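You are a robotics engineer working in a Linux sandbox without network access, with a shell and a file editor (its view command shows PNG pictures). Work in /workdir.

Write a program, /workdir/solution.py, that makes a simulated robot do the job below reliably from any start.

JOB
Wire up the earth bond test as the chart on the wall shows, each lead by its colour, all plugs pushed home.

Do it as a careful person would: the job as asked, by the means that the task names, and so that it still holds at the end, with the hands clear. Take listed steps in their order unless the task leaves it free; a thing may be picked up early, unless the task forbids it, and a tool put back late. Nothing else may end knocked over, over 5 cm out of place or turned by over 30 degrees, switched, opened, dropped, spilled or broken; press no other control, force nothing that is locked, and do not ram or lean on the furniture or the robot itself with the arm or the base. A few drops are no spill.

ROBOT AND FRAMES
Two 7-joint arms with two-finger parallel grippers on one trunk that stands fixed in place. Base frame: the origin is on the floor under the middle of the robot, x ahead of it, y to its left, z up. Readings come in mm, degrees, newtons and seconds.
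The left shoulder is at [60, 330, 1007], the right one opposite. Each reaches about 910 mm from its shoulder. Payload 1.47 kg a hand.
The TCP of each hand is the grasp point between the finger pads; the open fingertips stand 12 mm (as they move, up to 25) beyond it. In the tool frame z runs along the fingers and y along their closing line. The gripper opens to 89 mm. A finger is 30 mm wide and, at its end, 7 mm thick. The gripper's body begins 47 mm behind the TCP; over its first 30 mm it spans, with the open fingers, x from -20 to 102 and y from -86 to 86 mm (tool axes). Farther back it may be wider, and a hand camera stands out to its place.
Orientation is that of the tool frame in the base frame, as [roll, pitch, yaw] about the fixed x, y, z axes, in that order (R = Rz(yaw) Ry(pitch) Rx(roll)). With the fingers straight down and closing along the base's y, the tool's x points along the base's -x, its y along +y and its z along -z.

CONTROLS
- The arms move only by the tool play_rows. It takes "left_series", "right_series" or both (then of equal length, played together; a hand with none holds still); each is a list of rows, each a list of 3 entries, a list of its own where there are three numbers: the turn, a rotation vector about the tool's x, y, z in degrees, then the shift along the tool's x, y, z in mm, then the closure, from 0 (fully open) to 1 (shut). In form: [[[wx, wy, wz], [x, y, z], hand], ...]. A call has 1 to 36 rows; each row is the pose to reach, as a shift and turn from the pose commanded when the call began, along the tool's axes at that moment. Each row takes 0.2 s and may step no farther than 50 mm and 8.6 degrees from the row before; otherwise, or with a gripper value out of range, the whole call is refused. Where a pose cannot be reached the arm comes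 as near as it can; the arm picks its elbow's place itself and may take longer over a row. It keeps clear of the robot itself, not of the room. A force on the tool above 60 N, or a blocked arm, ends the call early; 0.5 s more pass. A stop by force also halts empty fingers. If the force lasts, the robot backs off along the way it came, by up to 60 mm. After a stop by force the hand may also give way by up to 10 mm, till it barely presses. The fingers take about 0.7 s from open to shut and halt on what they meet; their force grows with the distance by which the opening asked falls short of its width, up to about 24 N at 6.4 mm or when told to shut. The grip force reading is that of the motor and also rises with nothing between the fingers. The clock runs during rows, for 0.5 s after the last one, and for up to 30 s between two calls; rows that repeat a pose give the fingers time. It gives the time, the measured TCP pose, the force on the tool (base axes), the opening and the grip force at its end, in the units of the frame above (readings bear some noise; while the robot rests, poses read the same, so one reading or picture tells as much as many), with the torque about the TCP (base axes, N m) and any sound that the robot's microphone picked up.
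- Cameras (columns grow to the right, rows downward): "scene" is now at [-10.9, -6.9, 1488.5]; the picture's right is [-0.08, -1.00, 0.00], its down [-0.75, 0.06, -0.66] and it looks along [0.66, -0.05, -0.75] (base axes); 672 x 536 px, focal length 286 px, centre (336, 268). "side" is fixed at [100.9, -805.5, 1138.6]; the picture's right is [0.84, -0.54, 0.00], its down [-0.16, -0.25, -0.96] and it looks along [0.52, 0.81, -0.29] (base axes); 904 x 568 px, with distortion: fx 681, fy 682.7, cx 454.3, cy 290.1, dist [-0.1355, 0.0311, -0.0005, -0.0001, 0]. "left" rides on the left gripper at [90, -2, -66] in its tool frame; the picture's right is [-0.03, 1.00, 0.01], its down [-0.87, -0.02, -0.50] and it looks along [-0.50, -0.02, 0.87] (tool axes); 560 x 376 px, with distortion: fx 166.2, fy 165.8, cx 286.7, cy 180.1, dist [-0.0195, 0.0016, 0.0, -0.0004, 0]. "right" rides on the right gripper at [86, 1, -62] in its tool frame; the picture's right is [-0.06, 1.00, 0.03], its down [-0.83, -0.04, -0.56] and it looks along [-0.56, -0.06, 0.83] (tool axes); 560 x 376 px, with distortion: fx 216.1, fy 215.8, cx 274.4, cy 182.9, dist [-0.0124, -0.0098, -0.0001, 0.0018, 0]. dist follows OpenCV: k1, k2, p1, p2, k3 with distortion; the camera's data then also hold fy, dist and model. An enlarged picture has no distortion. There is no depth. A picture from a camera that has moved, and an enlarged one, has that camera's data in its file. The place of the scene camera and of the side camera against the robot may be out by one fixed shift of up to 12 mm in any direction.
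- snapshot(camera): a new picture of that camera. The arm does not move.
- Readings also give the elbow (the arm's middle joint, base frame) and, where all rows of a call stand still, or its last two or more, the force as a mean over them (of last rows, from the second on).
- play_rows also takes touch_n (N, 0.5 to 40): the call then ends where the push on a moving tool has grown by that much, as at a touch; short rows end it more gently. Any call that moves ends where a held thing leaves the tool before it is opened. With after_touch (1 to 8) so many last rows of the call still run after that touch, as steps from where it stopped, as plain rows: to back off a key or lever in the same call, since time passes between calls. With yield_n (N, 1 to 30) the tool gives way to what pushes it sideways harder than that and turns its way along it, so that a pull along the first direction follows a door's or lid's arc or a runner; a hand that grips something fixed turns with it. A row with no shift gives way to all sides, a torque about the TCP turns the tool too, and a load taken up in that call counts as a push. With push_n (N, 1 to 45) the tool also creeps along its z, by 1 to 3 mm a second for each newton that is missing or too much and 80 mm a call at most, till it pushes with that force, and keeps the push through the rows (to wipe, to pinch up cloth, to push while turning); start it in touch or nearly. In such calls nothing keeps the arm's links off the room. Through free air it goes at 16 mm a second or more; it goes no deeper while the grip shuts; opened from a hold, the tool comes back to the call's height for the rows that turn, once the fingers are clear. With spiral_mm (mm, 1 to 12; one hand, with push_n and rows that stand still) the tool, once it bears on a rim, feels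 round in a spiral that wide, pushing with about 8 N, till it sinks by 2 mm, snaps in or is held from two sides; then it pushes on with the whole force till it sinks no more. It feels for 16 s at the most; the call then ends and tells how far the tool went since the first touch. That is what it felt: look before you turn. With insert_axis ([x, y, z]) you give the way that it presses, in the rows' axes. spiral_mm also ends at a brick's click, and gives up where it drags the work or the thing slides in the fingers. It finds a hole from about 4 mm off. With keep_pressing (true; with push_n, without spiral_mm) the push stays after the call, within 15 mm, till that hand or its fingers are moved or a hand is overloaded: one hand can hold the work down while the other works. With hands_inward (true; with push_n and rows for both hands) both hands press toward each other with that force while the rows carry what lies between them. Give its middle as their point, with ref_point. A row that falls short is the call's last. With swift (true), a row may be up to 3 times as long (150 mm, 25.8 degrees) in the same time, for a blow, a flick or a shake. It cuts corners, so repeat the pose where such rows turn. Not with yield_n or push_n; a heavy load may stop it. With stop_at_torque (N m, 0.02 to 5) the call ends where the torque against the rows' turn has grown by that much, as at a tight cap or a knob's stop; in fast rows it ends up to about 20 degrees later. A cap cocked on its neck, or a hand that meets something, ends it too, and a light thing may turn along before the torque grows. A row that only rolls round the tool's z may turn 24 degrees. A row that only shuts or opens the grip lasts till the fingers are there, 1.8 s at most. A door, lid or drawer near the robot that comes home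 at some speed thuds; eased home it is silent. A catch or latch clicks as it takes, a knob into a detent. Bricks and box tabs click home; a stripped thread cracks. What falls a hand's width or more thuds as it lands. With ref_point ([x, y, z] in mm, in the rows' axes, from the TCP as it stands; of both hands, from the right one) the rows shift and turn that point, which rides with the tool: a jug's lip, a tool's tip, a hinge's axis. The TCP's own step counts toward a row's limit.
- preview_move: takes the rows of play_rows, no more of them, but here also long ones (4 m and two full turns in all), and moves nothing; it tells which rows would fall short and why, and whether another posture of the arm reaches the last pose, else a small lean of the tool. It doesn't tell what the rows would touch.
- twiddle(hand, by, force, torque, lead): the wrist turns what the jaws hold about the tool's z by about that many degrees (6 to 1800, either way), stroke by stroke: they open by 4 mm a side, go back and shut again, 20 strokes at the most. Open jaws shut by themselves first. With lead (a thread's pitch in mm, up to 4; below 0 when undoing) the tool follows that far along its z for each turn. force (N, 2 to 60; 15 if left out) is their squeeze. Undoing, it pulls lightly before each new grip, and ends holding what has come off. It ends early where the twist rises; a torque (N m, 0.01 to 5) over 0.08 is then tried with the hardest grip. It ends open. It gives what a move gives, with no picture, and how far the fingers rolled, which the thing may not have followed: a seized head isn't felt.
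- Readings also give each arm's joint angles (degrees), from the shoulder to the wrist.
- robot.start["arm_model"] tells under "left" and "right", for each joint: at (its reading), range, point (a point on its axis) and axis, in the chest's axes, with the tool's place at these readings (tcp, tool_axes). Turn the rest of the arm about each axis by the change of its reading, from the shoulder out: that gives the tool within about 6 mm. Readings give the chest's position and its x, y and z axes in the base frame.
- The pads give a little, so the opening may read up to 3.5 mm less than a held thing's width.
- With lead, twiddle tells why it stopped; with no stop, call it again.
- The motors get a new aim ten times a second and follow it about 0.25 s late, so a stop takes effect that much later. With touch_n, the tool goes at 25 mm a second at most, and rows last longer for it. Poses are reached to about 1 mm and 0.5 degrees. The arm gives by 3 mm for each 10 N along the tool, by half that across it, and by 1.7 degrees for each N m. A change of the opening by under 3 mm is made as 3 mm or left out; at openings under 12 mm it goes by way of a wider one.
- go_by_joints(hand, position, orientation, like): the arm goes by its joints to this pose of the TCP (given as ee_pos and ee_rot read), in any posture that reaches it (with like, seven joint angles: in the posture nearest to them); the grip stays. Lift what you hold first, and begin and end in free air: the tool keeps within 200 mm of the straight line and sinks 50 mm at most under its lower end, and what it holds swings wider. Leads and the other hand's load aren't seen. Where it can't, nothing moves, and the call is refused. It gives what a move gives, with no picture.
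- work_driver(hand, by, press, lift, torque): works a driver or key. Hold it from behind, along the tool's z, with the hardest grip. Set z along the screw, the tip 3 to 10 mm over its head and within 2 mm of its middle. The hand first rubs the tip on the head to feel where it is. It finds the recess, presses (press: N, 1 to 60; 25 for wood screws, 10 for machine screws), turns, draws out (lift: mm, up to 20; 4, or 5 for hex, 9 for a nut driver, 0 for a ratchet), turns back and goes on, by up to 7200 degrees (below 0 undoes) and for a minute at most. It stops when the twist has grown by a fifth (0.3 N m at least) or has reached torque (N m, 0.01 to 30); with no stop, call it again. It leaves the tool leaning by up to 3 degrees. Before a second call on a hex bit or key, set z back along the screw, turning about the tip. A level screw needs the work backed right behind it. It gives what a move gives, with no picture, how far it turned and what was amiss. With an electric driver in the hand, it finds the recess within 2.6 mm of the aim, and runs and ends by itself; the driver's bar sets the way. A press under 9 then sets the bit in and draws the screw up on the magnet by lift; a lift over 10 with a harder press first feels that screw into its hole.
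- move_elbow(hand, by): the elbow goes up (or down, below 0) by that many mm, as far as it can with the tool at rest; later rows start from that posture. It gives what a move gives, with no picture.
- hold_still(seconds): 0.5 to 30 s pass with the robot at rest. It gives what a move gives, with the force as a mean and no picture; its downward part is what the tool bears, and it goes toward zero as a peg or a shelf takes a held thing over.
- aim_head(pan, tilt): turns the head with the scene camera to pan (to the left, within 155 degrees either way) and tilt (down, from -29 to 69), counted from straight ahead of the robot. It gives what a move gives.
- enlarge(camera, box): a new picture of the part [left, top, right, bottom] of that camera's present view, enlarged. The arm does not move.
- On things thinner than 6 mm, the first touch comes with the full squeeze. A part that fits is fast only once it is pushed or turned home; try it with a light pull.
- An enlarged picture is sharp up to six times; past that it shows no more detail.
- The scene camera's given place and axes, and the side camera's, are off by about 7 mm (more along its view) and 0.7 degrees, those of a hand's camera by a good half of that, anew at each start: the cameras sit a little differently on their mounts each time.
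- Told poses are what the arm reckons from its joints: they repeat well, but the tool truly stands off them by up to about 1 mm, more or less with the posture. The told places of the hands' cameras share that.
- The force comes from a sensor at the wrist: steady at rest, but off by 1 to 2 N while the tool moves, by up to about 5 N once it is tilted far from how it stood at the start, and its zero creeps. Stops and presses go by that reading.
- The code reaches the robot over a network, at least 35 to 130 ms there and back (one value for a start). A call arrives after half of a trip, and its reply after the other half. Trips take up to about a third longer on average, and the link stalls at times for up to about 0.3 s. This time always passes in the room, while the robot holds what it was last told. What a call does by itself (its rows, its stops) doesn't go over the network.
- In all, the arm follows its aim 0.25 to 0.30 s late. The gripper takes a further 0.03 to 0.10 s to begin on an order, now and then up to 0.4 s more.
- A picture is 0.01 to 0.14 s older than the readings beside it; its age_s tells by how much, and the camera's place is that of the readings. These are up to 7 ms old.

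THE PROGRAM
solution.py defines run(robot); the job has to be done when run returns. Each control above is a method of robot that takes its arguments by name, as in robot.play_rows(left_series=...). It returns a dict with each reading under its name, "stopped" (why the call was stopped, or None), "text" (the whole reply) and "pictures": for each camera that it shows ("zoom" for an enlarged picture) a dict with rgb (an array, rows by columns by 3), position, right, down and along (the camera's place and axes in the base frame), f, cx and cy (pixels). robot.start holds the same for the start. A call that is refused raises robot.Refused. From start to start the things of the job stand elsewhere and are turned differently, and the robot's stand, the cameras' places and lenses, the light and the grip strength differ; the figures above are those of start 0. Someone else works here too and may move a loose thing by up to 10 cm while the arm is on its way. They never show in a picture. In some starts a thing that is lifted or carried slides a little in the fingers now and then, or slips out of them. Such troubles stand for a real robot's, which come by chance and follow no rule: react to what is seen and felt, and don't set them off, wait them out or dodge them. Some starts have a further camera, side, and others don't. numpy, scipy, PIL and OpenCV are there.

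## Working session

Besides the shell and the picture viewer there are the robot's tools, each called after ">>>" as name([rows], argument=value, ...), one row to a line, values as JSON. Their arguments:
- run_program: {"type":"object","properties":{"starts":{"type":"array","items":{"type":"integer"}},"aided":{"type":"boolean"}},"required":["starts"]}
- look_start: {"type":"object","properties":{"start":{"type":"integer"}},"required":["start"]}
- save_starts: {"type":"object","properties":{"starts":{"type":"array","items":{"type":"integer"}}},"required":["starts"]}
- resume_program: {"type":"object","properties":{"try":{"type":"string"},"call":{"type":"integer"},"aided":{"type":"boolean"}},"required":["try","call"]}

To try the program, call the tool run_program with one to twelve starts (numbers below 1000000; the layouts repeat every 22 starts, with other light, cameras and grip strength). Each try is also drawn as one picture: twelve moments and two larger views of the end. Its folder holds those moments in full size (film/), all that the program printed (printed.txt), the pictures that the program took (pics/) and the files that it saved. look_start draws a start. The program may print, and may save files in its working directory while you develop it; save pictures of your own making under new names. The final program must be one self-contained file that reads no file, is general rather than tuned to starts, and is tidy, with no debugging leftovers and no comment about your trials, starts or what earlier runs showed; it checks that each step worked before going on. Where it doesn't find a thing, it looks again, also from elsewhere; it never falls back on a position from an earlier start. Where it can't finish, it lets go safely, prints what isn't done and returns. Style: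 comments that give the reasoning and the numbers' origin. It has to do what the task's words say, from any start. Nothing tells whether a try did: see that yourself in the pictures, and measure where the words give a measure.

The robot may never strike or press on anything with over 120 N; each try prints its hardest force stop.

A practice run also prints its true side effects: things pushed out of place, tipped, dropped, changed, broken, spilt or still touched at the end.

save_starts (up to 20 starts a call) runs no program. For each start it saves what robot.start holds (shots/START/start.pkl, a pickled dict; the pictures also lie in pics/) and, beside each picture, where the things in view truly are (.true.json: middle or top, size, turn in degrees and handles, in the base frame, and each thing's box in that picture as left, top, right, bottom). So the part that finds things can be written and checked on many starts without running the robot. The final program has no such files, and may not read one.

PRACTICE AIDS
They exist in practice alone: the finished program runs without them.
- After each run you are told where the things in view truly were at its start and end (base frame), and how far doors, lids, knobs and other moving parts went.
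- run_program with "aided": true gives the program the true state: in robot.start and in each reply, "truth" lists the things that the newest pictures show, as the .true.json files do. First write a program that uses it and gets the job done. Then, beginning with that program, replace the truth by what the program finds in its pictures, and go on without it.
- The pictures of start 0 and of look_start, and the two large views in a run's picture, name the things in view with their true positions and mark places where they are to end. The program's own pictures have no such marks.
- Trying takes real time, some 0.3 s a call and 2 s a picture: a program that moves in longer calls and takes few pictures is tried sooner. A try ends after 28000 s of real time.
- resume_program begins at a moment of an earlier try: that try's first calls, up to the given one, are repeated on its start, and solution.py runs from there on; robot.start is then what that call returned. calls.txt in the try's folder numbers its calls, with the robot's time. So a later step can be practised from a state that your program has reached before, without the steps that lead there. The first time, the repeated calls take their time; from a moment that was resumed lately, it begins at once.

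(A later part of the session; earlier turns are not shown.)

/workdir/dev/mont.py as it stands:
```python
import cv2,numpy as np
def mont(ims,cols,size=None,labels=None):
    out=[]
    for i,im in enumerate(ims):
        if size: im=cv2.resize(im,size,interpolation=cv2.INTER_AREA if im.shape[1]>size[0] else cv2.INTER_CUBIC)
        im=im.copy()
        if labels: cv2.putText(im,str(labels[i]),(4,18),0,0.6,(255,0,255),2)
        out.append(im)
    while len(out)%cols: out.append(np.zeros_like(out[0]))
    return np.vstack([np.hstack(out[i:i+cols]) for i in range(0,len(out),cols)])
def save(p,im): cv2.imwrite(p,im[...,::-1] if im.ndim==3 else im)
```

View /workdir/runs/017_start17/film.png

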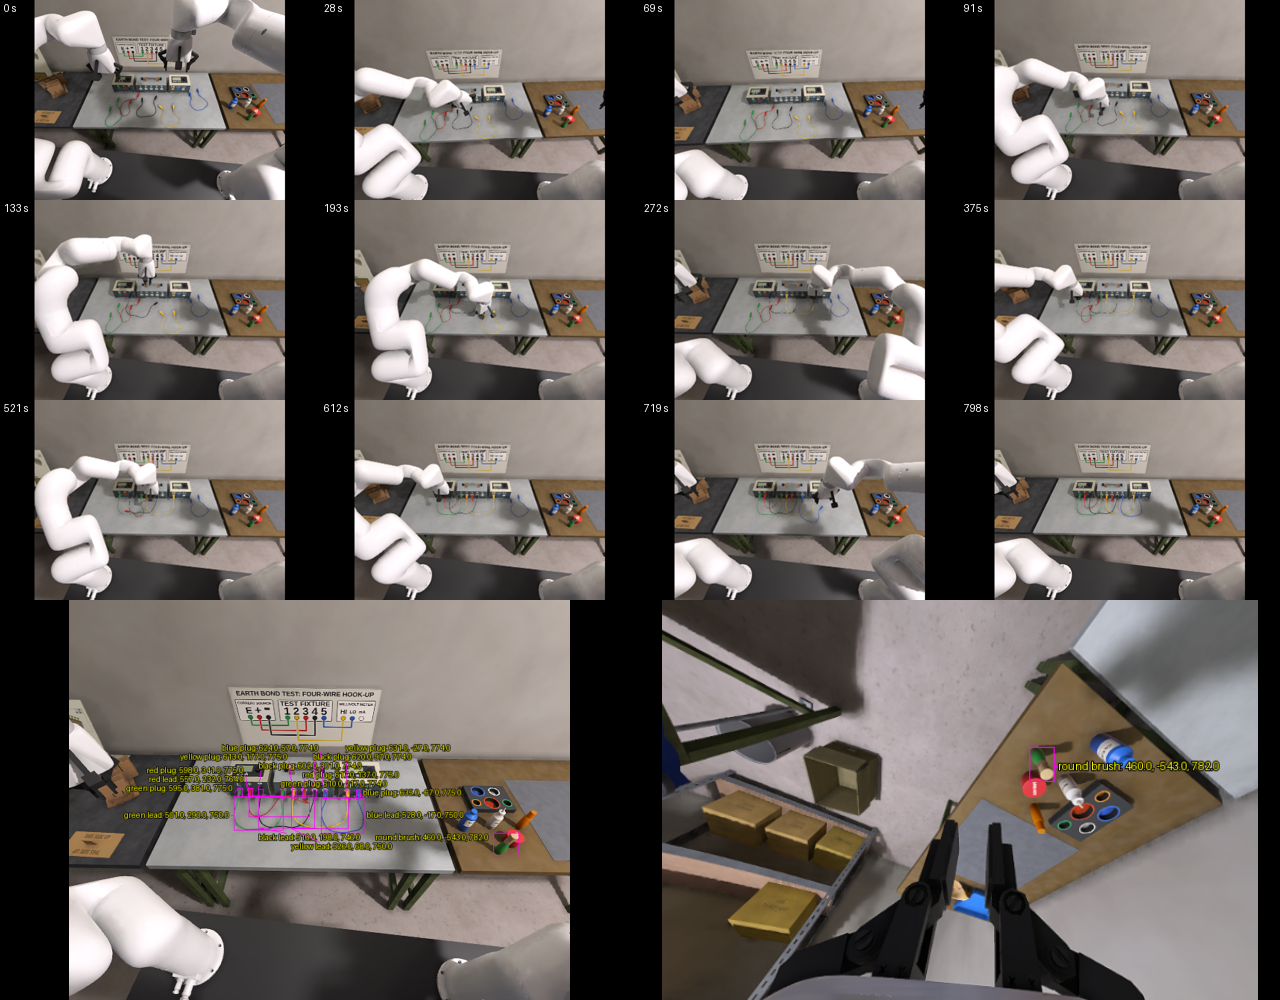

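>>> run_program(starts=[55,60,45,58,44,46,47,48,49,50,51,52], aided=true)

```text
start 55: the program ran to its end; ended at 875 s after 498 calls; force stops 0; side effects: none; picture: runs/018_start55/film.png
truly, at the start (base frame, mm): green lead middle [532.0, 479.0, 741.0]; green plug middle [632.0, 430.0, 744.0], turned -137.0 degrees; green plug middle [587.0, 398.0, 744.0], turned -116.0 degrees; red lead middle [481.0, 259.0, 741.0]; red plug middle [563.0, 279.0, 744.0], turned -105.0 degrees; red plug middle [600.0, 229.0, 744.0], turned -89.0 degrees; black lead middle [547.0, 88.0, 741.0]; black plug middle [655.0, 141.0, 744.0], turned -77.0 degrees; black plug middle [574.0, 155.0, 744.0], turned -59.0 degrees; yellow lead middle [390.0, -50.0, 739.0]; yellow plug middle [464.0, 28.0, 744.0], turned -96.0 degrees; yellow plug middle [523.0, -86.0, 744.0], turned -90.0 degrees; blue lead middle [557.0, -298.0, 741.0]; blue plug middle [645.0, -277.0, 744.0], turned -136.0 degrees; blue plug middle [671.0, -379.0, 744.0], turned -112.0 degrees
truly, at the end (base frame, mm): green lead middle [596.0, 194.0, 760.0]; green plug middle [683.0, 294.0, 781.0], turned -93.0 degrees; green plug middle [673.0, 130.0, 781.0], turned -93.0 degrees; red lead middle [611.0, 125.0, 775.0]; red plug middle [681.0, 254.0, 781.0], turned -93.0 degrees; red plug middle [668.0, 50.0, 780.0], turned -94.0 degrees; black lead middle [619.0, 112.0, 774.0]; black plug middle [666.0, 10.0, 781.0], turned 86.0 degrees; black plug middle [678.0, 215.0, 781.0], turned -93.0 degrees; yellow lead middle [576.0, -32.0, 767.0]; yellow plug middle [670.0, 90.0, 781.0], turned -94.0 degrees; yellow plug middle [658.0, -115.0, 781.0], turned -94.0 degrees; blue lead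 middle [555.0, -103.0, 758.0]; blue plug middle [663.0, -30.0, 781.0], turned -94.0 degrees; blue plug middle [655.0, -155.0, 781.0], turned -94.0 degrees; round brush middle [441.0, -542.0, 789.0], turned -112.0 degrees
Trying again: the black plug isn't where it was seen.
Trying again: the black plug isn't where it was seen.
Trying again: the black plug isn't where it was seen.
All five leads are plugged in as the chart shows.
seated 10 maps 18

start 60: the program ran to its end; ended at 839 s after 479 calls; force stops 0; side effects: none; picture: runs/018_start60/film.png
truly, at the start (base frame, mm): green lead middle [586.0, 444.0, 733.0]; green plug middle [693.0, 520.0, 737.0], turned -70.0 degrees; green plug middle [687.0, 414.0, 737.0], turned -64.0 degrees; red lead middle [445.0, 263.0, 733.0]; red plug middle [533.0, 243.0, 737.0], turned -116.0 degrees; red plug middle [550.0, 225.0, 737.0], turned -97.0 degrees; black lead middle [474.0, -16.0, 733.0]; black plug middle [589.0, 37.0, 737.0], turned -73.0 degrees; black plug middle [563.0, -18.0, 737.0], turned -73.0 degrees; yellow lead middle [473.0, -178.0, 733.0]; yellow plug middle [584.0, -146.0, 737.0], turned -81.0 degrees; yellow plug middle [574.0, -242.0, 737.0], turned -110.0 degrees; blue lead middle [433.0, -165.0, 735.0]; blue plug middle [477.0, -173.0, 737.0], turned -169.0 degrees; blue plug middle [529.0, -284.0, 737.0], turned -152.0 degrees
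truly, at the end (base frame, mm): green lead middle [532.0, 232.0, 750.0]; green plug middle [639.0, 301.0, 774.0], turned -93.0 degrees; green plug middle [629.0, 137.0, 774.0], turned -93.0 degrees; red lead middle [536.0, 166.0, 748.0]; red plug middle [636.0, 261.0, 774.0], turned -93.0 degrees; red plug middle [625.0, 57.0, 774.0], turned -94.0 degrees; black lead middle [531.0, 126.0, 748.0]; black plug middle [634.0, 222.0, 774.0], turned -93.0 degrees; black plug middle [623.0, 17.0, 774.0], turned -94.0 degrees; yellow lead middle [525.0, -2.0, 750.0]; yellow plug middle [627.0, 97.0, 774.0], turned -93.0 degrees; yellow plug middle [616.0, -108.0, 774.0], turned -94.0 degrees; blue lead middle [514.0, -85.0, 749.0]; blue plug middle [620.0, -23.0, 774.0], turned -93.0 degrees; blue plug middle [614.0, -148.0, 774.0], turned -93.0 degrees; round brush middle [354.0, -631.0, 783.0], turned -59.0 degrees
All five leads are plugged in as the chart shows.
seated 10 maps 16

start 45: the program ran to its end; ended at 769 s after 460 calls; force stops 0; side effects: none; picture: runs/018_start45/film.png
truly, at the start (base frame, mm): green lead middle [447.0, 297.0, 734.0]; green plug middle [487.0, 259.0, 738.0], turned -160.0 degrees; green plug middle [551.0, 227.0, 738.0], turned -99.0 degrees; red lead middle [518.0, 33.0, 735.0]; red plug middle [611.0, 66.0, 738.0], turned -80.0 degrees; red plug middle [628.0, 40.0, 738.0], turned -75.0 degrees; black lead middle [569.0, -37.0, 736.0]; black plug middle [632.0, -50.0, 738.0], turned -136.0 degrees; black plug middle [683.0, -116.0, 738.0], turned -129.0 degrees; yellow lead middle [512.0, -135.0, 735.0]; yellow plug middle [628.0, -141.0, 738.0], turned -70.0 degrees; yellow plug middle [578.0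, -198.0, 738.0], turned -130.0 degrees; blue lead middle [657.0, -445.0, 734.0]; blue plug middle [703.0, -335.0, 738.0], turned -26.0 degrees; blue plug middle [747.0, -393.0, 738.0], turned -31.0 degrees; cleaner bottle middle [605.0, -602.0, 786.0], turned -135.0 degrees
truly, at the end (base frame, mm): green lead middle [556.0, 136.0, 751.0]; green plug middle [649.0, 228.0, 775.0], turned -84.0 degrees; green plug middle [666.0, 64.0, 775.0], turned -84.0 degrees; red lead middle [589.0, 107.0, 756.0]; red plug middle [653.0, 189.0, 775.0], turned -84.0 degrees; red plug middle [675.0, -15.0, 775.0], turned -85.0 degrees; black lead middle [585.0, 28.0, 753.0]; black plug middle [657.0, 148.0, 775.0], turned -82.0 degrees; black plug middle [679.0, -55.0, 775.0], turned -84.0 degrees; yellow lead middle [587.0, -80.0, 750.0]; yellow plug middle [670.0, 24.0, 775.0], turned -83.0 degrees; yellow plug middle [692.0, -179.0, 775.0], turned -84.0 degrees; blue lead middle [587.0, -161.0, 752.0]; blue plug middle [683.0, -95.0, 775.0], turned -84.0 degrees; blue plug middle [696.0, -219.0, 775.0], turned -84.0 degrees; card cover middle [447.0, 695.0, 746.0], turned -100.0 degrees
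All five leads are plugged in as the chart shows.
seated 10 maps 14

start 58: the program ran to its end; ended at 941 s after 544 calls; force stops 0; side effects: none; picture: runs/018_start58/film.png
truly, at the start (base frame, mm): green lead middle [527.0, 584.0, 746.0]; green plug middle [644.0, 597.0, 750.0], turned -82.0 degrees; green plug middle [612.0, 532.0, 750.0], turned -113.0 degrees; red lead middle [395.0, 216.0, 747.0]; red plug middle [488.0, 301.0, 750.0], turned -67.0 degrees; red plug middle [495.0, 200.0, 750.0], turned -64.0 degrees; black lead middle [467.0, 219.0, 746.0]; black plug middle [596.0, 223.0, 750.0], turned -90.0 degrees; black plug middle [517.0, 126.0, 750.0], turned -153.0 degrees; yellow lead middle [471.0, -19.0, 746.0]; yellow plug middle [599.0, 64.0, 750.0], turned -55.0 degrees; yellow plug middle [550.0, -92.0, 750.0], turned -104.0 degrees; blue lead middle [596.0, -323.0, 746.0]; blue plug middle [637.0, -231.0, 750.0], turned -56.0 degrees; blue plug middle [716.0, -280.0, 750.0], turned -37.0 degrees
truly, at the end (base frame, mm): green lead middle [513.0, 283.0, 761.0]; green plug middle [605.0, 371.0, 787.0], turned -84.0 degrees; green plug middle [621.0, 207.0, 786.0], turned -85.0 degrees; red lead middle [526.0, 216.0, 762.0]; red plug middle [609.0, 331.0, 786.0], turned -84.0 degrees; red plug middle [629.0, 127.0, 786.0], turned -85.0 degrees; black lead middle [528.0, 180.0, 763.0]; black plug middle [613.0, 291.0, 786.0], turned -84.0 degrees; black plug middle [632.0, 88.0, 787.0], turned -85.0 degrees; yellow lead middle [537.0, 53.0, 762.0]; yellow plug middle [625.0, 167.0, 786.0], turned -84.0 degrees; yellow plug middle [644.0, -37.0, 787.0], turned -85.0 degrees; blue lead middle [539.0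, -16.0, 762.0]; blue plug middle [636.0, 48.0, 786.0], turned -84.0 degrees; blue plug middle [648.0, -77.0, 786.0], turned -85.0 degrees; round brush middle [517.0, -488.0, 797.0], turned -93.0 degrees
Trying again: the black plug isn't where it was seen.
Trying again: the black plug isn't where it was seen.
Trying again: the black plug isn't where it was seen.
Trying again: the black plug isn't where it was seen.
Trying again: no way was found to take the black plug.
Trying again: no way was found to take the black plug.
Trying again: no way was found to take the black plug.
Trying again: no way was found to take the black plug.
All five leads are plugged in as the chart shows.
seated 10 maps 23

start 44: the program ran to its end; ended at 724 s after 420 calls; force stops 0; side effects: none; picture: runs/018_start44/film.png
truly, at the start (base frame, mm): green lead middle [529.0, 266.0, 745.0]; green plug middle [632.0, 310.0, 749.0], turned -88.0 degrees; green plug middle [634.0, 246.0, 749.0], turned -73.0 degrees; red lead middle [475.0, 23.0, 747.0]; red plug middle [565.0, 112.0, 749.0], turned -57.0 degrees; red plug middle [561.0, 24.0, 749.0], turned -80.0 degrees; black lead middle [463.0, -79.0, 746.0]; black plug middle [523.0, -86.0, 749.0], turned -132.0 degrees; black plug middle [576.0, -158.0, 749.0], turned -114.0 degrees; yellow lead middle [470.0, -253.0, 745.0]; yellow plug middle [600.0, -282.0, 749.0], turned -117.0 degrees; yellow plug middle [522.0, -324.0, 749.0], turned -104.0 degrees; blue lead middle [546.0, -411.0, 745.0]; blue plug middle [683.0, -395.0, 749.0], turned -95.0 degrees; blue plug middle [613.0, -444.0, 749.0], turned -83.0 degrees
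truly, at the end (base frame, mm): green lead middle [579.0, 81.0, 762.0]; green plug middle [682.0, 163.0, 786.0], turned -90.0 degrees; green plug middle [681.0, -2.0, 786.0], turned -91.0 degrees; red lead middle [583.0, 28.0, 761.0]; red plug middle [682.0, 123.0, 786.0], turned -90.0 degrees; red plug middle [681.0, -82.0, 786.0], turned -91.0 degrees; black lead middle [583.0, -28.0, 761.0]; black plug middle [681.0, 83.0, 786.0], turned -90.0 degrees; black plug middle [680.0, -122.0, 786.0], turned -91.0 degrees; yellow lead middle [583.0, -142.0, 762.0]; yellow plug middle [681.0, -42.0, 786.0], turned -90.0 degrees; yellow plug middle [680.0, -247.0, 786.0], turned -90.0 degrees; blue lead middle [577.0, -224.0, 762.0]; blue plug middle [680.0, -162.0, 786.0], turned -90.0 degrees; blue plug middle [680.0, -287.0, 786.0], turned -90.0 degrees; round brush middle [441.0, -676.0, 793.0], turned -44.0 degrees
All five leads are plugged in as the chart shows.
seated 10 maps 13

start 46: the program ran to its end; ended at 906 s after 505 calls; force stops 0; side effects: none; picture: runs/018_start46/film.png
truly, at the start (base frame, mm): green lead middle [423.0, 369.0, 745.0]; green plug middle [549.0, 372.0, 748.0], turned -102.0 degrees; green plug middle [490.0, 275.0, 748.0], turned -131.0 degrees; red lead middle [379.0, 124.0, 746.0]; red plug middle [412.0, 211.0, 748.0], turned -14.0 degrees; red plug middle [450.0, 208.0, 748.0], turned -39.0 degrees; black lead middle [419.0, 104.0, 745.0]; black plug middle [484.0, 138.0, 748.0], turned -74.0 degrees; black plug middle [550.0, 124.0, 748.0], turned -79.0 degrees; yellow lead middle [413.0, -123.0, 745.0]; yellow plug middle [499.0, -48.0, 748.0], turned -50.0 degrees; yellow plug middle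 [515.0, -106.0, 748.0], turned -63.0 degrees; blue lead middle [512.0, -219.0, 745.0]; blue plug middle [583.0, -227.0, 748.0], turned -119.0 degrees; blue plug middle [637.0, -264.0, 748.0], turned -106.0 degrees
truly, at the end (base frame, mm): green lead middle [508.0, 246.0, 760.0]; green plug middle [603.0, 335.0, 785.0], turned -87.0 degrees; green plug middle [613.0, 171.0, 785.0], turned -87.0 degrees; red lead middle [515.0, 193.0, 760.0]; red plug middle [606.0, 295.0, 785.0], turned -86.0 degrees; red plug middle [617.0, 91.0, 785.0], turned -87.0 degrees; black lead middle [518.0, 161.0, 771.0]; black plug middle [608.0, 255.0, 785.0], turned -87.0 degrees; black plug middle [620.0, 51.0, 785.0], turned 99.0 degrees; yellow lead middle [524.0, 22.0, 760.0]; yellow plug middle [615.0, 131.0, 785.0], turned -86.0 degrees; yellow plug middle [627.0, -74.0, 785.0], turned -87.0 degrees; blue lead middle [523.0, -56.0, 761.0]; blue plug middle [622.0, 11.0, 785.0], turned -87.0 degrees; blue plug middle [629.0, -114.0, 785.0], turned -87.0 degrees; round brush middle [410.0, -528.0, 792.0], turned -146.0 degrees
All five leads are plugged in as the chart shows.
seated 10 maps 18

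start 47: the program ran to its end; ended at 793 s after 478 calls; force stops 0; side effects: none; picture: runs/018_start47/film.png
truly, at the start (base frame, mm): green lead middle [445.0, 285.0, 750.0]; green plug middle [551.0, 360.0, 754.0], turned -76.0 degrees; green plug middle [520.0, 263.0, 754.0], turned -39.0 degrees; red lead middle [498.0, 145.0, 756.0]; red plug middle [526.0, 87.0, 754.0], turned -172.0 degrees; red plug middle [590.0, 66.0, 755.0], turned -132.0 degrees; black lead middle [461.0, -75.0, 750.0]; black plug middle [551.0, -14.0, 754.0], turned -71.0 degrees; black plug middle [569.0, -67.0, 754.0], turned -71.0 degrees; yellow lead middle [378.0, -53.0, 751.0]; yellow plug middle [441.0, -65.0, 754.0], turned -149.0 degrees; yellow plug middle [482.0, -93.0, 754.0], turned -83.0 degrees; blue lead middle [512.0, -276.0, 750.0]; blue plug middle [568.0, -318.0, 754.0], turned -157.0 degrees; blue plug middle [578.0, -395.0, 754.0], turned -158.0 degrees
truly, at the end (base frame, mm): green lead middle [500.0, 147.0, 768.0]; green plug middle [594.0, 228.0, 791.0], turned -87.0 degrees; green plug middle [604.0, 64.0, 791.0], turned -87.0 degrees; red lead middle [508.0, 73.0, 768.0]; red plug middle [596.0, 188.0, 791.0], turned -86.0 degrees; red plug middle [608.0, -16.0, 791.0], turned -87.0 degrees; black lead middle [510.0, 37.0, 765.0]; black plug middle [599.0, 148.0, 791.0], turned -86.0 degrees; black plug middle [610.0, -56.0, 791.0], turned -87.0 degrees; yellow lead middle [519.0, -78.0, 765.0]; yellow plug middle [606.0, 24.0, 791.0], turned -87.0 degrees; yellow plug middle [617.0, -181.0, 791.0], turned -87.0 degrees; blue lead middle [514.0, -170.0, 767.0]; blue plug middle [613.0, -96.0, 791.0], turned -87.0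 degrees; blue plug middle [620.0, -221.0, 791.0], turned -87.0 degrees; round brush middle [398.0, -632.0, 797.0], turned -87.0 degrees
All five leads are plugged in as the chart shows.
seated 10 maps 14

start 48: the program ran to its end; ended at 679 s after 412 calls; force stops 0; side effects: none; picture: runs/018_start48/film.png
truly, at the start (base frame, mm): green lead middle [357.0, 411.0, 741.0]; green plug middle [439.0, 481.0, 744.0], turned -64.0 degrees; green plug middle [463.0, 431.0, 744.0], turned -64.0 degrees; red lead middle [361.0, 340.0, 743.0]; red plug middle [477.0, 387.0, 745.0], turned -113.0 degrees; red plug middle [456.0, 290.0, 744.0], turned -91.0 degrees; black lead middle [431.0, 213.0, 741.0]; black plug middle [554.0, 245.0, 744.0], turned -84.0 degrees; black plug middle [512.0, 145.0, 744.0], turned -125.0 degrees; yellow lead middle [459.0, -61.0, 741.0]; yellow plug middle [577.0, -21.0, 744.0], turned -86.0 degrees; yellow plug middle [546.0, -82.0, 744.0], turned -78.0 degrees; blue lead middle [466.0, -253.0, 741.0]; blue plug middle [509.0, -138.0, 744.0], turned -27.0 degrees; blue plug middle [592.0, -246.0, 744.0], turned -77.0 degrees
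truly, at the end (base frame, mm): green lead middle [475.0, 276.0, 757.0]; green plug middle [571.0, 365.0, 782.0], turned -87.0 degrees; green plug middle [580.0, 201.0, 781.0], turned -87.0 degrees; red lead middle [482.0, 207.0, 758.0]; red plug middle [573.0, 325.0, 781.0], turned -87.0 degrees; red plug middle [584.0, 121.0, 781.0], turned -87.0 degrees; black lead middle [486.0, 175.0, 754.0]; black plug middle [576.0, 285.0, 781.0], turned -87.0 degrees; black plug middle [586.0, 81.0, 781.0], turned -87.0 degrees; yellow lead middle [492.0, 56.0, 756.0]; yellow plug middle [582.0, 160.0, 781.0], turned -87.0 degrees; yellow plug middle [593.0, -44.0, 781.0], turned -87.0 degrees; blue lead middle [490.0, -21.0, 757.0]; blue plug middle [589.0, 41.0, 781.0], turned -87.0 degrees; blue plug middle [595.0, -84.0, 781.0], turned -87.0 degrees; round brush middle [395.0, -588.0, 788.0], turned -67.0 degrees
All five leads are plugged in as the chart shows.
seated 10 maps 13

start 49: the program ran to its end; ended at 719 s after 441 calls; force stops 0; side effects: none; picture: runs/018_start49/film.png
truly, at the start (base frame, mm): green lead middle [464.0, 326.0, 752.0]; green plug middle [562.0, 306.0, 756.0], turned -96.0 degrees; green plug middle [550.0, 279.0, 756.0], turned -103.0 degrees; red lead middle [485.0, 164.0, 752.0]; red plug middle [593.0, 147.0, 756.0], turned -135.0 degrees; red plug middle [566.0, 84.0, 756.0], turned -112.0 degrees; black lead middle [361.0, 3.0, 753.0]; black plug middle [475.0, 10.0, 756.0], turned -110.0 degrees; black plug middle [441.0, -12.0, 756.0], turned -75.0 degrees; yellow lead middle [353.0, -95.0, 753.0]; yellow plug middle [437.0, -157.0, 756.0], turned -127.0 degrees; yellow plug middle [402.0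, -180.0, 756.0], turned -128.0 degrees; blue lead middle [342.0, -297.0, 752.0]; blue plug middle [480.0, -264.0, 756.0], turned -103.0 degrees; blue plug middle [411.0, -376.0, 756.0], turned -110.0 degrees
truly, at the end (base frame, mm): green lead middle [504.0, 160.0, 770.0]; green plug middle [610.0, 232.0, 793.0], turned -94.0 degrees; green plug middle [597.0, 68.0, 793.0], turned -95.0 degrees; red lead middle [503.0, 111.0, 766.0]; red plug middle [607.0, 192.0, 792.0], turned -94.0 degrees; red plug middle [591.0, -12.0, 792.0], turned -95.0 degrees; black lead middle [504.0, 74.0, 768.0]; black plug middle [603.0, 152.0, 792.0], turned -94.0 degrees; black plug middle [588.0, -52.0, 792.0], turned -95.0 degrees; yellow lead middle [491.0, -58.0, 770.0]; yellow plug middle [594.0, 28.0, 793.0], turned -94.0 degrees; yellow plug middle [578.0, -176.0, 793.0], turned -95.0 degrees; blue lead middle [477.0, -157.0, 769.0]; blue plug middle [585.0, -92.0, 792.0], turned -94.0 degrees; blue plug middle [575.0, -216.0, 793.0], turned -94.0 degrees; cleaner bottle middle [421.0, -571.0, 803.0], turned -59.0 degrees
All five leads are plugged in as the chart shows.
seated 10 maps 14

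start 50: the program ran to its end; ended at 662 s after 396 calls; force stops 0; side effects: none; picture: runs/018_start50/film.png
truly, at the start (base frame, mm): green lead middle [401.0, 289.0, 742.0]; green plug middle [490.0, 367.0, 745.0], turned -71.0 degrees; green plug middle [525.0, 252.0, 745.0], turned -78.0 degrees; red lead middle [467.0, 47.0, 742.0]; red plug middle [566.0, 91.0, 745.0], turned -81.0 degrees; red plug middle [574.0, 35.0, 746.0], turned -80.0 degrees; black lead middle [506.0, -39.0, 743.0]; black plug middle [608.0, -3.0, 745.0], turned -86.0 degrees; black plug middle [612.0, -59.0, 745.0], turned -86.0 degrees; yellow lead middle [487.0, -274.0, 742.0]; yellow plug middle [594.0, -202.0, 745.0], turned -63.0 degrees; yellow plug middle [548.0, -266.0, 745.0], turned -46.0 degrees; blue lead middle [464.0, -420.0, 742.0]; blue plug middle [568.0, -363.0, 745.0], turned -74.0 degrees; blue plug middle [536.0, -417.0, 745.0], turned -50.0 degrees
truly, at the end (base frame, mm): green lead middle [558.0, 135.0, 759.0]; green plug middle [656.0, 218.0, 783.0], turned -87.0 degrees; green plug middle [664.0, 53.0, 782.0], turned -87.0 degrees; red lead middle [567.0, 77.0, 756.0]; red plug middle [658.0, 178.0, 782.0], turned -87.0 degrees; red plug middle [668.0, -27.0, 782.0], turned -88.0 degrees; black lead middle [567.0, 32.0, 758.0]; black plug middle [660.0, 138.0, 782.0], turned -87.0 degrees; black plug middle [669.0, -67.0, 783.0], turned -88.0 degrees; yellow lead middle [579.0, -101.0, 758.0]; yellow plug middle [666.0, 13.0, 782.0], turned -87.0 degrees; yellow plug middle [675.0, -192.0, 783.0], turned -87.0 degrees; blue lead middle [581.0, -168.0, 759.0]; blue plug middle [671.0, -107.0, 783.0], turned -87.0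 degrees; blue plug middle [677.0, -232.0, 783.0], turned -87.0 degrees; round brush middle [519.0, -721.0, 793.0], turned -32.0 degrees
All five leads are plugged in as the chart shows.
seated 10 maps 11

start 51: the program ran to its end; ended at 702 s after 422 calls; force stops 0; side effects: none; picture: runs/018_start51/film.png
truly, at the start (base frame, mm): green lead middle [395.0, 210.0, 748.0]; green plug middle [487.0, 291.0, 752.0], turned -51.0 degrees; green plug middle [501.0, 166.0, 752.0], turned -78.0 degrees; red lead middle [429.0, -17.0, 748.0]; red plug middle [523.0, 31.0, 752.0], turned -61.0 degrees; red plug middle [510.0, -42.0, 752.0], turned -122.0 degrees; black lead middle [377.0, -135.0, 750.0]; black plug middle [491.0, -104.0, 752.0], turned -98.0 degrees; black plug middle [464.0, -128.0, 752.0], turned -69.0 degrees; yellow lead middle [406.0, -227.0, 750.0]; yellow plug middle [512.0, -205.0, 752.0], turned -93.0 degrees; yellow plug middle [509.0, -261.0, 752.0], turned -93.0 degrees; blue lead middle [387.0, -412.0, 748.0]; blue plug middle [474.0, -382.0, 752.0], turned -96.0 degrees; blue plug middle [510.0, -455.0, 752.0], turned -97.0 degrees
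truly, at the end (base frame, mm): green lead middle [520.0, 76.0, 765.0]; green plug middle [623.0, 142.0, 789.0], turned -94.0 degrees; green plug middle [611.0, -22.0, 789.0], turned -94.0 degrees; red lead middle [522.0, 8.0, 761.0]; red plug middle [620.0, 102.0, 789.0], turned -94.0 degrees; red plug middle [606.0, -102.0, 789.0], turned -94.0 degrees; black lead middle [525.0, -13.0, 768.0]; black plug middle [617.0, 62.0, 789.0], turned -94.0 degrees; black plug middle [603.0, -142.0, 789.0], turned -94.0 degrees; yellow lead middle [506.0, -146.0, 766.0]; yellow plug middle [609.0, -62.0, 789.0], turned -93.0 degrees; yellow plug middle [595.0, -267.0, 789.0], turned -94.0 degrees; blue lead middle [494.0, -236.0, 765.0]; blue plug middle [600.0, -182.0, 789.0], turned -94.0 degrees; blue plug middle [592.0, -307.0, 789.0], turned -94.0 degrees; round brush middle [316.0, -733.0, 795.0], turned -71.0 degrees
All five leads are plugged in as the chart shows.
seated 10 maps 13

start 52: the program ran to its end; ended at 695 s after 417 calls; force stops 0; side effects: none; picture: runs/018_start52/film.png
truly, at the start (base frame, mm): green lead middle [389.0, 227.0, 738.0]; green plug middle [447.0, 320.0, 740.0], turned -53.0 degrees; green plug middle [495.0, 255.0, 740.0], turned -40.0 degrees; red lead middle [461.0, 161.0, 738.0]; red plug middle [557.0, 207.0, 740.0], turned -93.0 degrees; red plug middle [558.0, 162.0, 740.0], turned -45.0 degrees; black lead middle [423.0, -16.0, 737.0]; black plug middle [497.0, 61.0, 740.0], turned -70.0 degrees; black plug middle [531.0, -7.0, 740.0], turned -53.0 degrees; yellow lead middle [457.0, -175.0, 737.0]; yellow plug middle [546.0, -113.0, 740.0], turned -59.0 degrees; yellow plug middle [553.0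, -148.0, 740.0], turned -65.0 degrees; blue lead middle [502.0, -289.0, 737.0]; blue plug middle [605.0, -253.0, 740.0], turned -88.0 degrees; blue plug middle [612.0, -329.0, 740.0], turned -110.0 degrees
truly, at the end (base frame, mm): green lead middle [521.0, 237.0, 754.0]; green plug middle [620.0, 329.0, 777.0], turned -88.0 degrees; green plug middle [624.0, 164.0, 777.0], turned -89.0 degrees; red lead middle [522.0, 180.0, 754.0]; red plug middle [621.0, 289.0, 777.0], turned -88.0 degrees; red plug middle [626.0, 84.0, 777.0], turned -89.0 degrees; black lead middle [531.0, 159.0, 756.0]; black plug middle [622.0, 249.0, 777.0], turned -88.0 degrees; black plug middle [627.0, 44.0, 777.0], turned -89.0 degrees; yellow lead middle [530.0, 9.0, 753.0]; yellow plug middle [625.0, 124.0, 777.0], turned -88.0 degrees; yellow plug middle [631.0, -81.0, 777.0], turned -89.0 degrees; blue lead middle [525.0, -63.0, 754.0]; blue plug middle [628.0, 4.0, 777.0], turned -88.0 degrees; blue plug middle [632.0, -122.0, 777.0], turned -87.0 degrees; round brush middle [428.0, -522.0, 785.0], turned -49.0 degrees
All five leads are plugged in as the chart shows.
seated 10 maps 12
```

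```bash
cd /workdir; python3 dev/brief.py 018 100; cat dev/maps.py; grep -n -B3 -A1 TROUBLE runs/018_start55/log.txt | cut -c1-200; grep -n -B1 TROUBLE runs/018_start58/log.txt | cut -c1-200
```

```text
44: 1R 2R 3Km170 4K 5Km60 6K 7G 8G 9Y 10Y 11B 12B <DEPTHS 1.5 1.5 1.5 0.0 0.0 0.0 0.0 0.0 1.0 1.0> <END 0.3 0.2 0.5 0.6 -0.3 -0.2 0.4 0.5 0.0 0.7>
45: 1R 2R 3K 4Km70 5K 6Y 7Y 8G 9G 10Bm80 11B 12Bm20 13B <DEPTHS 1.0 0.0 1.0 0.5 1.0 0.5 0.5 0.5 1.5 0.5> <END 1.0 0.5 0.8 1.1 0.5 0.8 0.2 0.6 0.6 0.3>
46: 1R 2R 3Km70 4Km90 5Ym60 6K 7Y 8Y 9Gm60 10G 11G 12B 13Bm60 14B 15K^m140 16K^m24(h3.2) 17K <DEPTHS 2.0 2.0 1.5 0.5 0.5 0.5 1.0 0.5 0.5 0.0> <END -0.5 -0.3 0.1 -1.0 -0.2 -0.4 -0.6 -0.9 -0.8 -1.3>
47: 1K 2Km60 3K(p1)33N 4Ym80 5Y 6Y 7Rm90 8R 9R 10G 11G 12B(p1)19N 13B <DEPTHS 0.5 -0.5 0.0 -1.0 -1.0 -1.0 -1.0 -0.5 -1.0 -0.5> <END -1.1 -0.2 -1.3 -0.7 -0.6 -0.9 -0.5 -0.9 -0.2 -0.1>
48: 1K 2K 3Ym60 4Y(h1.5) 5Y 6R 7R 8B 9Bm60 10B 11G 12G <DEPTHS 1.5 0.5 1.0 0.0 0.0 0.0 0.0 0.0 0.0 0.5> <END -0.2 -0.1 -0.4 -0.4 0.4 -0.6 -0.3 -0.4 0.2 -0.5>
49: 1Rm60 2R 3Rm60 4R 5Km60 6K 7K 8Y 9Y 10B 11B 12G(h2.1) 13G <DEPTHS 1.0 1.0 -0.5 0.0 0.0 -0.5 -0.5 0.0 0.0 0.5> <END -0.7 -0.6 -0.5 -0.3 -1.3 -0.1 -0.4 -0.2 0.1 0.0>
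50: 1R 2R 3K 4K 5Y 6Y 7G 8G 9B 10B <DEPTHS 1.0 1.0 1.0 -0.5 0.0 -0.5 0.0 -0.5 0.0 0.0> <END -0.2 -0.0 -0.1 0.2 0.0 -0.8 0.0 -0.7 -0.7 -0.6>
51: 1R 2R 3Km60 4K^m60 5K 6K 7Y 8Y 9G 10G 11B 12B <DEPTHS 1.0 1.0 0.5 -0.5 0.0 -0.5 0.0 0.0 0.0 0.0> <END 0.6 -0.5 0.2 -0.2 -0.1 -0.5 0.2 -0.2 -0.8 -0.5>
52: 1K 2K 3Ym4 4Y 5Y 6R 7R 8G 9G 10B 11B <DEPTHS 0.5 0.0 0.0 0.0 0.0 0.0 0.0 0.0 0.0 -0.5> <END 0.2 -0.1 0.1 -0.1 0.1 -0.2 -0.1 0.6 -0.2 0.6>
55: 1R 2R 3Km70 4K(h3.3) <seats? 2S:1.00> 5K <TROUBLE the black plug isn't where it was seen> <seats? 2S:1.03> 6K <TROUBLE the black plug isn't where it was seen> 7Y <seats? 2S:1.03> 8Y <seats? 2S:1.04> 9Gm60 <seats? 2S:1.04> 10G 11G 12Bm60 <seats? 2S:1.03> 13B <seats? 2S:1.02 6O:0.79> 14Bm4 <seats? 6O:0.78> 15B <seats? 6O:0.80> 16K <TROUBLE the black plug isn't where it was seen> <seats? 2S:1.04 6O:0.80> 17K <seats? 5S:0.82 2S:1.02> <DEPTHS 1.5 1.5 2.0 0.5 0.5 0.5 0.5 0.5 0.5 0.5> <END -0.8 -0.7 -0.3 -0.8 -0.9 -0.3 -1.2 -0.6 -0.8 -1.2>
58: 1R 2R(h3.5) 3K 4Km70 5K <TROUBLE the black plug isn't where it was seen> 6K <TROUBLE the black plug isn't where it was seen> 7Y 8Y 9Gm60 10G 11G 12B <seats? 6O:0.64> 13Bm70 <seats? 6O:0.64> 14B(p1)15N <seats? 6O:0.73> 15K <TROUBLE the black plug isn't where it was seen> <seats? 6O:0.68> 16K <TROUBLE the black plug isn't where it was seen> <seats? 6O:0.73> 17K <TROUBLE no way was found to take the black plug> <seats? 6O:0.67> 18K <TROUBLE no way was found to take the black plug> <seats? 6O:0.73> 19K <TROUBLE no way was found to take the black plug> <seats? 6O:0.75> 20K <TROUBLE no way was found to take the black plug> <seats? 6O:0.69> 21K?^m60 <seats? 6O:0.70> 22K <DEPTHS 1.0 -0.5 -0.5 -0.5 -0.5 -1.0 -1.0 -1.0 1.0 0.5> <END -1.2 -0.6 -0.9 -0.2 -0.7 -0.9 -0.4 -0.7 -0.7 -0.4>
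60: 1Rm70 2R 3R 4Km60 5K 6K 7Gm20 8G 9G 10B 11B 12Ym90 13Y 14Ym60 15Y(p1)20N <DEPTHS 1.0 0.5 0.5 -0.5 -0.5 -0.5 0.0 -0.5 0.5 0.5> <END 1.1 -0.0 0.3 0.3 0.4 0.5 0.2 0.3 -0.3 0.4>
# usage: maps.py cols WxH run:name[:y0:y1] ...   f -> rectified head map, n -> hand picture, d -> drawn head map
from lib import *
from sol import *
cols=int(sys.argv[1]);w,h=map(int,sys.argv[2].split('x'));ims=[]
for a in sys.argv[3:]:
    r,n,*y=a.split(':');m=load_map(f'/workdir/runs/{r.replace("_","_start")}/m{int(n[:-1]):02d}{n[-1].replace("d","f")}.pkl')
    if n[-1] in 'nopqrs': im=m.views[0]['rgb'][::-1,::-1]
    else:
        im=m.rgb[::-1,::-1].astype(np.uint8) if n[-1]=='f' else draw_map(m,[p for c in COLOURS for p in m.plugs(c)])
        if y: c=int(np.clip(500-int(y[0]),260,740));im=im[100:,c-260:c+260]
    s=min(w/im.shape[1],h/im.shape[0]);im=cv2.resize(im,None,fx=s,fy=s,interpolation=cv2.INTER_AREA if s<1 else cv2.INTER_CUBIC)
    c=np.zeros((h,w,3),np.uint8);c[:im.shape[0],:im.shape[1]]=im[:h,:w];ims.append(c)
save('/workdir/view/a.png',mont(ims,cols,None,sys.argv[3:]))
23-[170 277s]   ins p0 | -7.6/6 -7.7/-2y-5 -7.7/1 -7.3/5 -5.3/7 -4.7/11M-2,-0 -4.4/16M-3,0 -3.7/11 -2.9/16 -2.9/22M-4,-0 -1.8/18 0.7/19 2.0/21* 2.1/30y2M-2,-1 turn [-4.4  0.3] true [-0.8 -0.1 -0.7]
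24-[177 285s]   seats? 2S:1.00
25-[177 285s] #5 black [-75.   7. -37.] -29 -> 6  | gre 0.49 0.47 bla 0.44 yel 0.57 0.55 blu 0.54 0.51
26:[180 292s] TROUBLE the black plug isn't where it was seen
27-[183 296s]   seats? 2S:1.03
28-[183 296s] #6 black [-75.   7. -37.] -28 -> 6  | gre 0.49 0.48 bla 0.44 yel 0.57 0.55 blu 0.54 0.49
29:[186 303s] TROUBLE the black plug isn't where it was seen
30-[189 307s] #7 yellow [-218.  -35.  -37.] -7 -> 4  | gre 0.49 0.49 bla 0.44 yel 0.57 0.56 blu 0.55 0.50
--
86-[438 772s]   ins p0 | -8.6/-1 -8.5/-1y-4 -8.6/-0 -8.5/5y-2 -6.6/6y-2 -5.6/9 -5.2/11 -4.4/15 -3.9/18 -1.2/16* 0.4/23y-3M-1,0 turn [-0.8 -0.8] true [-0.9 -0.5  0.4]
87-[445 780s]   seats? 6O:0.80
88-[445 780s] #16 black [-75.   6. -37.] -28 -> 6  | bla 0.48
89:[448 787s] TROUBLE the black plug isn't where it was seen
90-[451 791s]   seats? 2S:1.04 6O:0.80
24-[171 265s] #5 black [-172.  -35.  -37.] -81 -> 6  | gre 0.53 0.53 bla 0.64 yel 0.53 0.52 blu 0.57 0.55
25:[174 273s] TROUBLE the black plug isn't where it was seen
26-[177 278s] #6 black [-171.  -35.  -37.] -81 -> 6  | gre 0.53 0.52 bla 0.64 yel 0.54 0.52 blu 0.56 0.55
27:[180 285s] TROUBLE the black plug isn't where it was seen
--
77-[417 720s] #15 black [-170.  -35.  -37.] -85 -> 6  | bla 0.66
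78:[420 726s] TROUBLE the black plug isn't where it was seen
--
80-[423 731s] #16 black [-170.  -35.  -37.] -85 -> 6  | bla 0.66
81:[426 737s] TROUBLE the black plug isn't where it was seen
--
83-[437 757s] #17 black [ 18. 301. -37.] -178 -> 6  | bla 0.17
84:[437 757s] TROUBLE no way was found to take the black plug
--
86-[447 770s] #18 black [ 61. 302. -37.] 9 -> 6  | bla 0.20
87:[447 770s] TROUBLE no way was found to take the black plug
--
89-[457 784s] #19 black [ 61. 302. -37.] 9 -> 6  | bla 0.20
90:[457 784s] TROUBLE no way was found to take the black plug
--
92-[467 797s] #20 black [ 19. 301. -37.] -178 -> 6  | bla 0.18
93:[467 797s] TROUBLE no way was found to take the black plug
```

```bash
cd /workdir/dev && python3 maps.py 2 600x420 018_55:5f:7 018_55:5n 018_58:5f:-35 018_58:5n; grep -n "def load_map" -A14 lib.py; cat ../src/35_colour.py
```

```text
43:def load_map(f):
44-    import sol
45-    vs,a,seated,truth=pickle.load(open(f,'rb'))
46-    for v in vs: v['rgb']=cv2.imdecode(v['rgb'],1)
47-    m=sol.BenchMap([sol.View(v) for v in vs],*a);m.views=vs;m.row=a[0];m.truth=truth;m.seated_d=seated
48-    return m
def colour_masks(rgb, ground, thickest):
    """How much each pixel looks like each of COLOURS, from 0 to 1.

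    ground marks the mostly neutral area that gives the white balance. Black has about a third of the
    ground's brightness, a lead's shadow about two thirds. Broad shade dims the ground more than the
    black things in it, so the measure is the mean of the well-lit ground and that right beside a
    thing (a closing, wider than the thickest thing in pixels).
    """
    balanced = cv2.GaussianBlur((rgb / (np.median(rgb[ground], axis=0) + 1)).astype(np.float32), (0, 0), 0.7)
    hue, _, value = cv2.split(cv2.cvtColor(balanced, cv2.COLOR_RGB2HSV))
    vivid = np.clip(((value - balanced.min(axis=2)) / (value + 0.12) - 0.18) / 0.18, 0, 1)
    grey = balanced.mean(axis=2)
    beside = cv2.morphologyEx(grey, cv2.MORPH_CLOSE, disc(thickest)) + 1e-3
    # Taking each pixel's darkest neighbour makes up for blurred edges and glints on a plug's corners.
    darkness = cv2.erode(grey, disc(3)) / np.sqrt(beside * np.minimum(np.percentile(grey[ground], 80), 2.2 * beside))
    masks = {"black": np.clip((0.54 - darkness) / 0.12, 0, 1) * (1 - cv2.dilate(vivid, disc(3)))}
    for colour, middle, width in (("red", -5, 31), ("yellow", 51, 25), ("green", 130, 50), ("blue", 225, 40)):
        masks[colour] = vivid * (np.abs(wrap(hue - middle)) < width)
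    return {colour: mask.astype(np.float32) for colour, mask in masks.items()}
```

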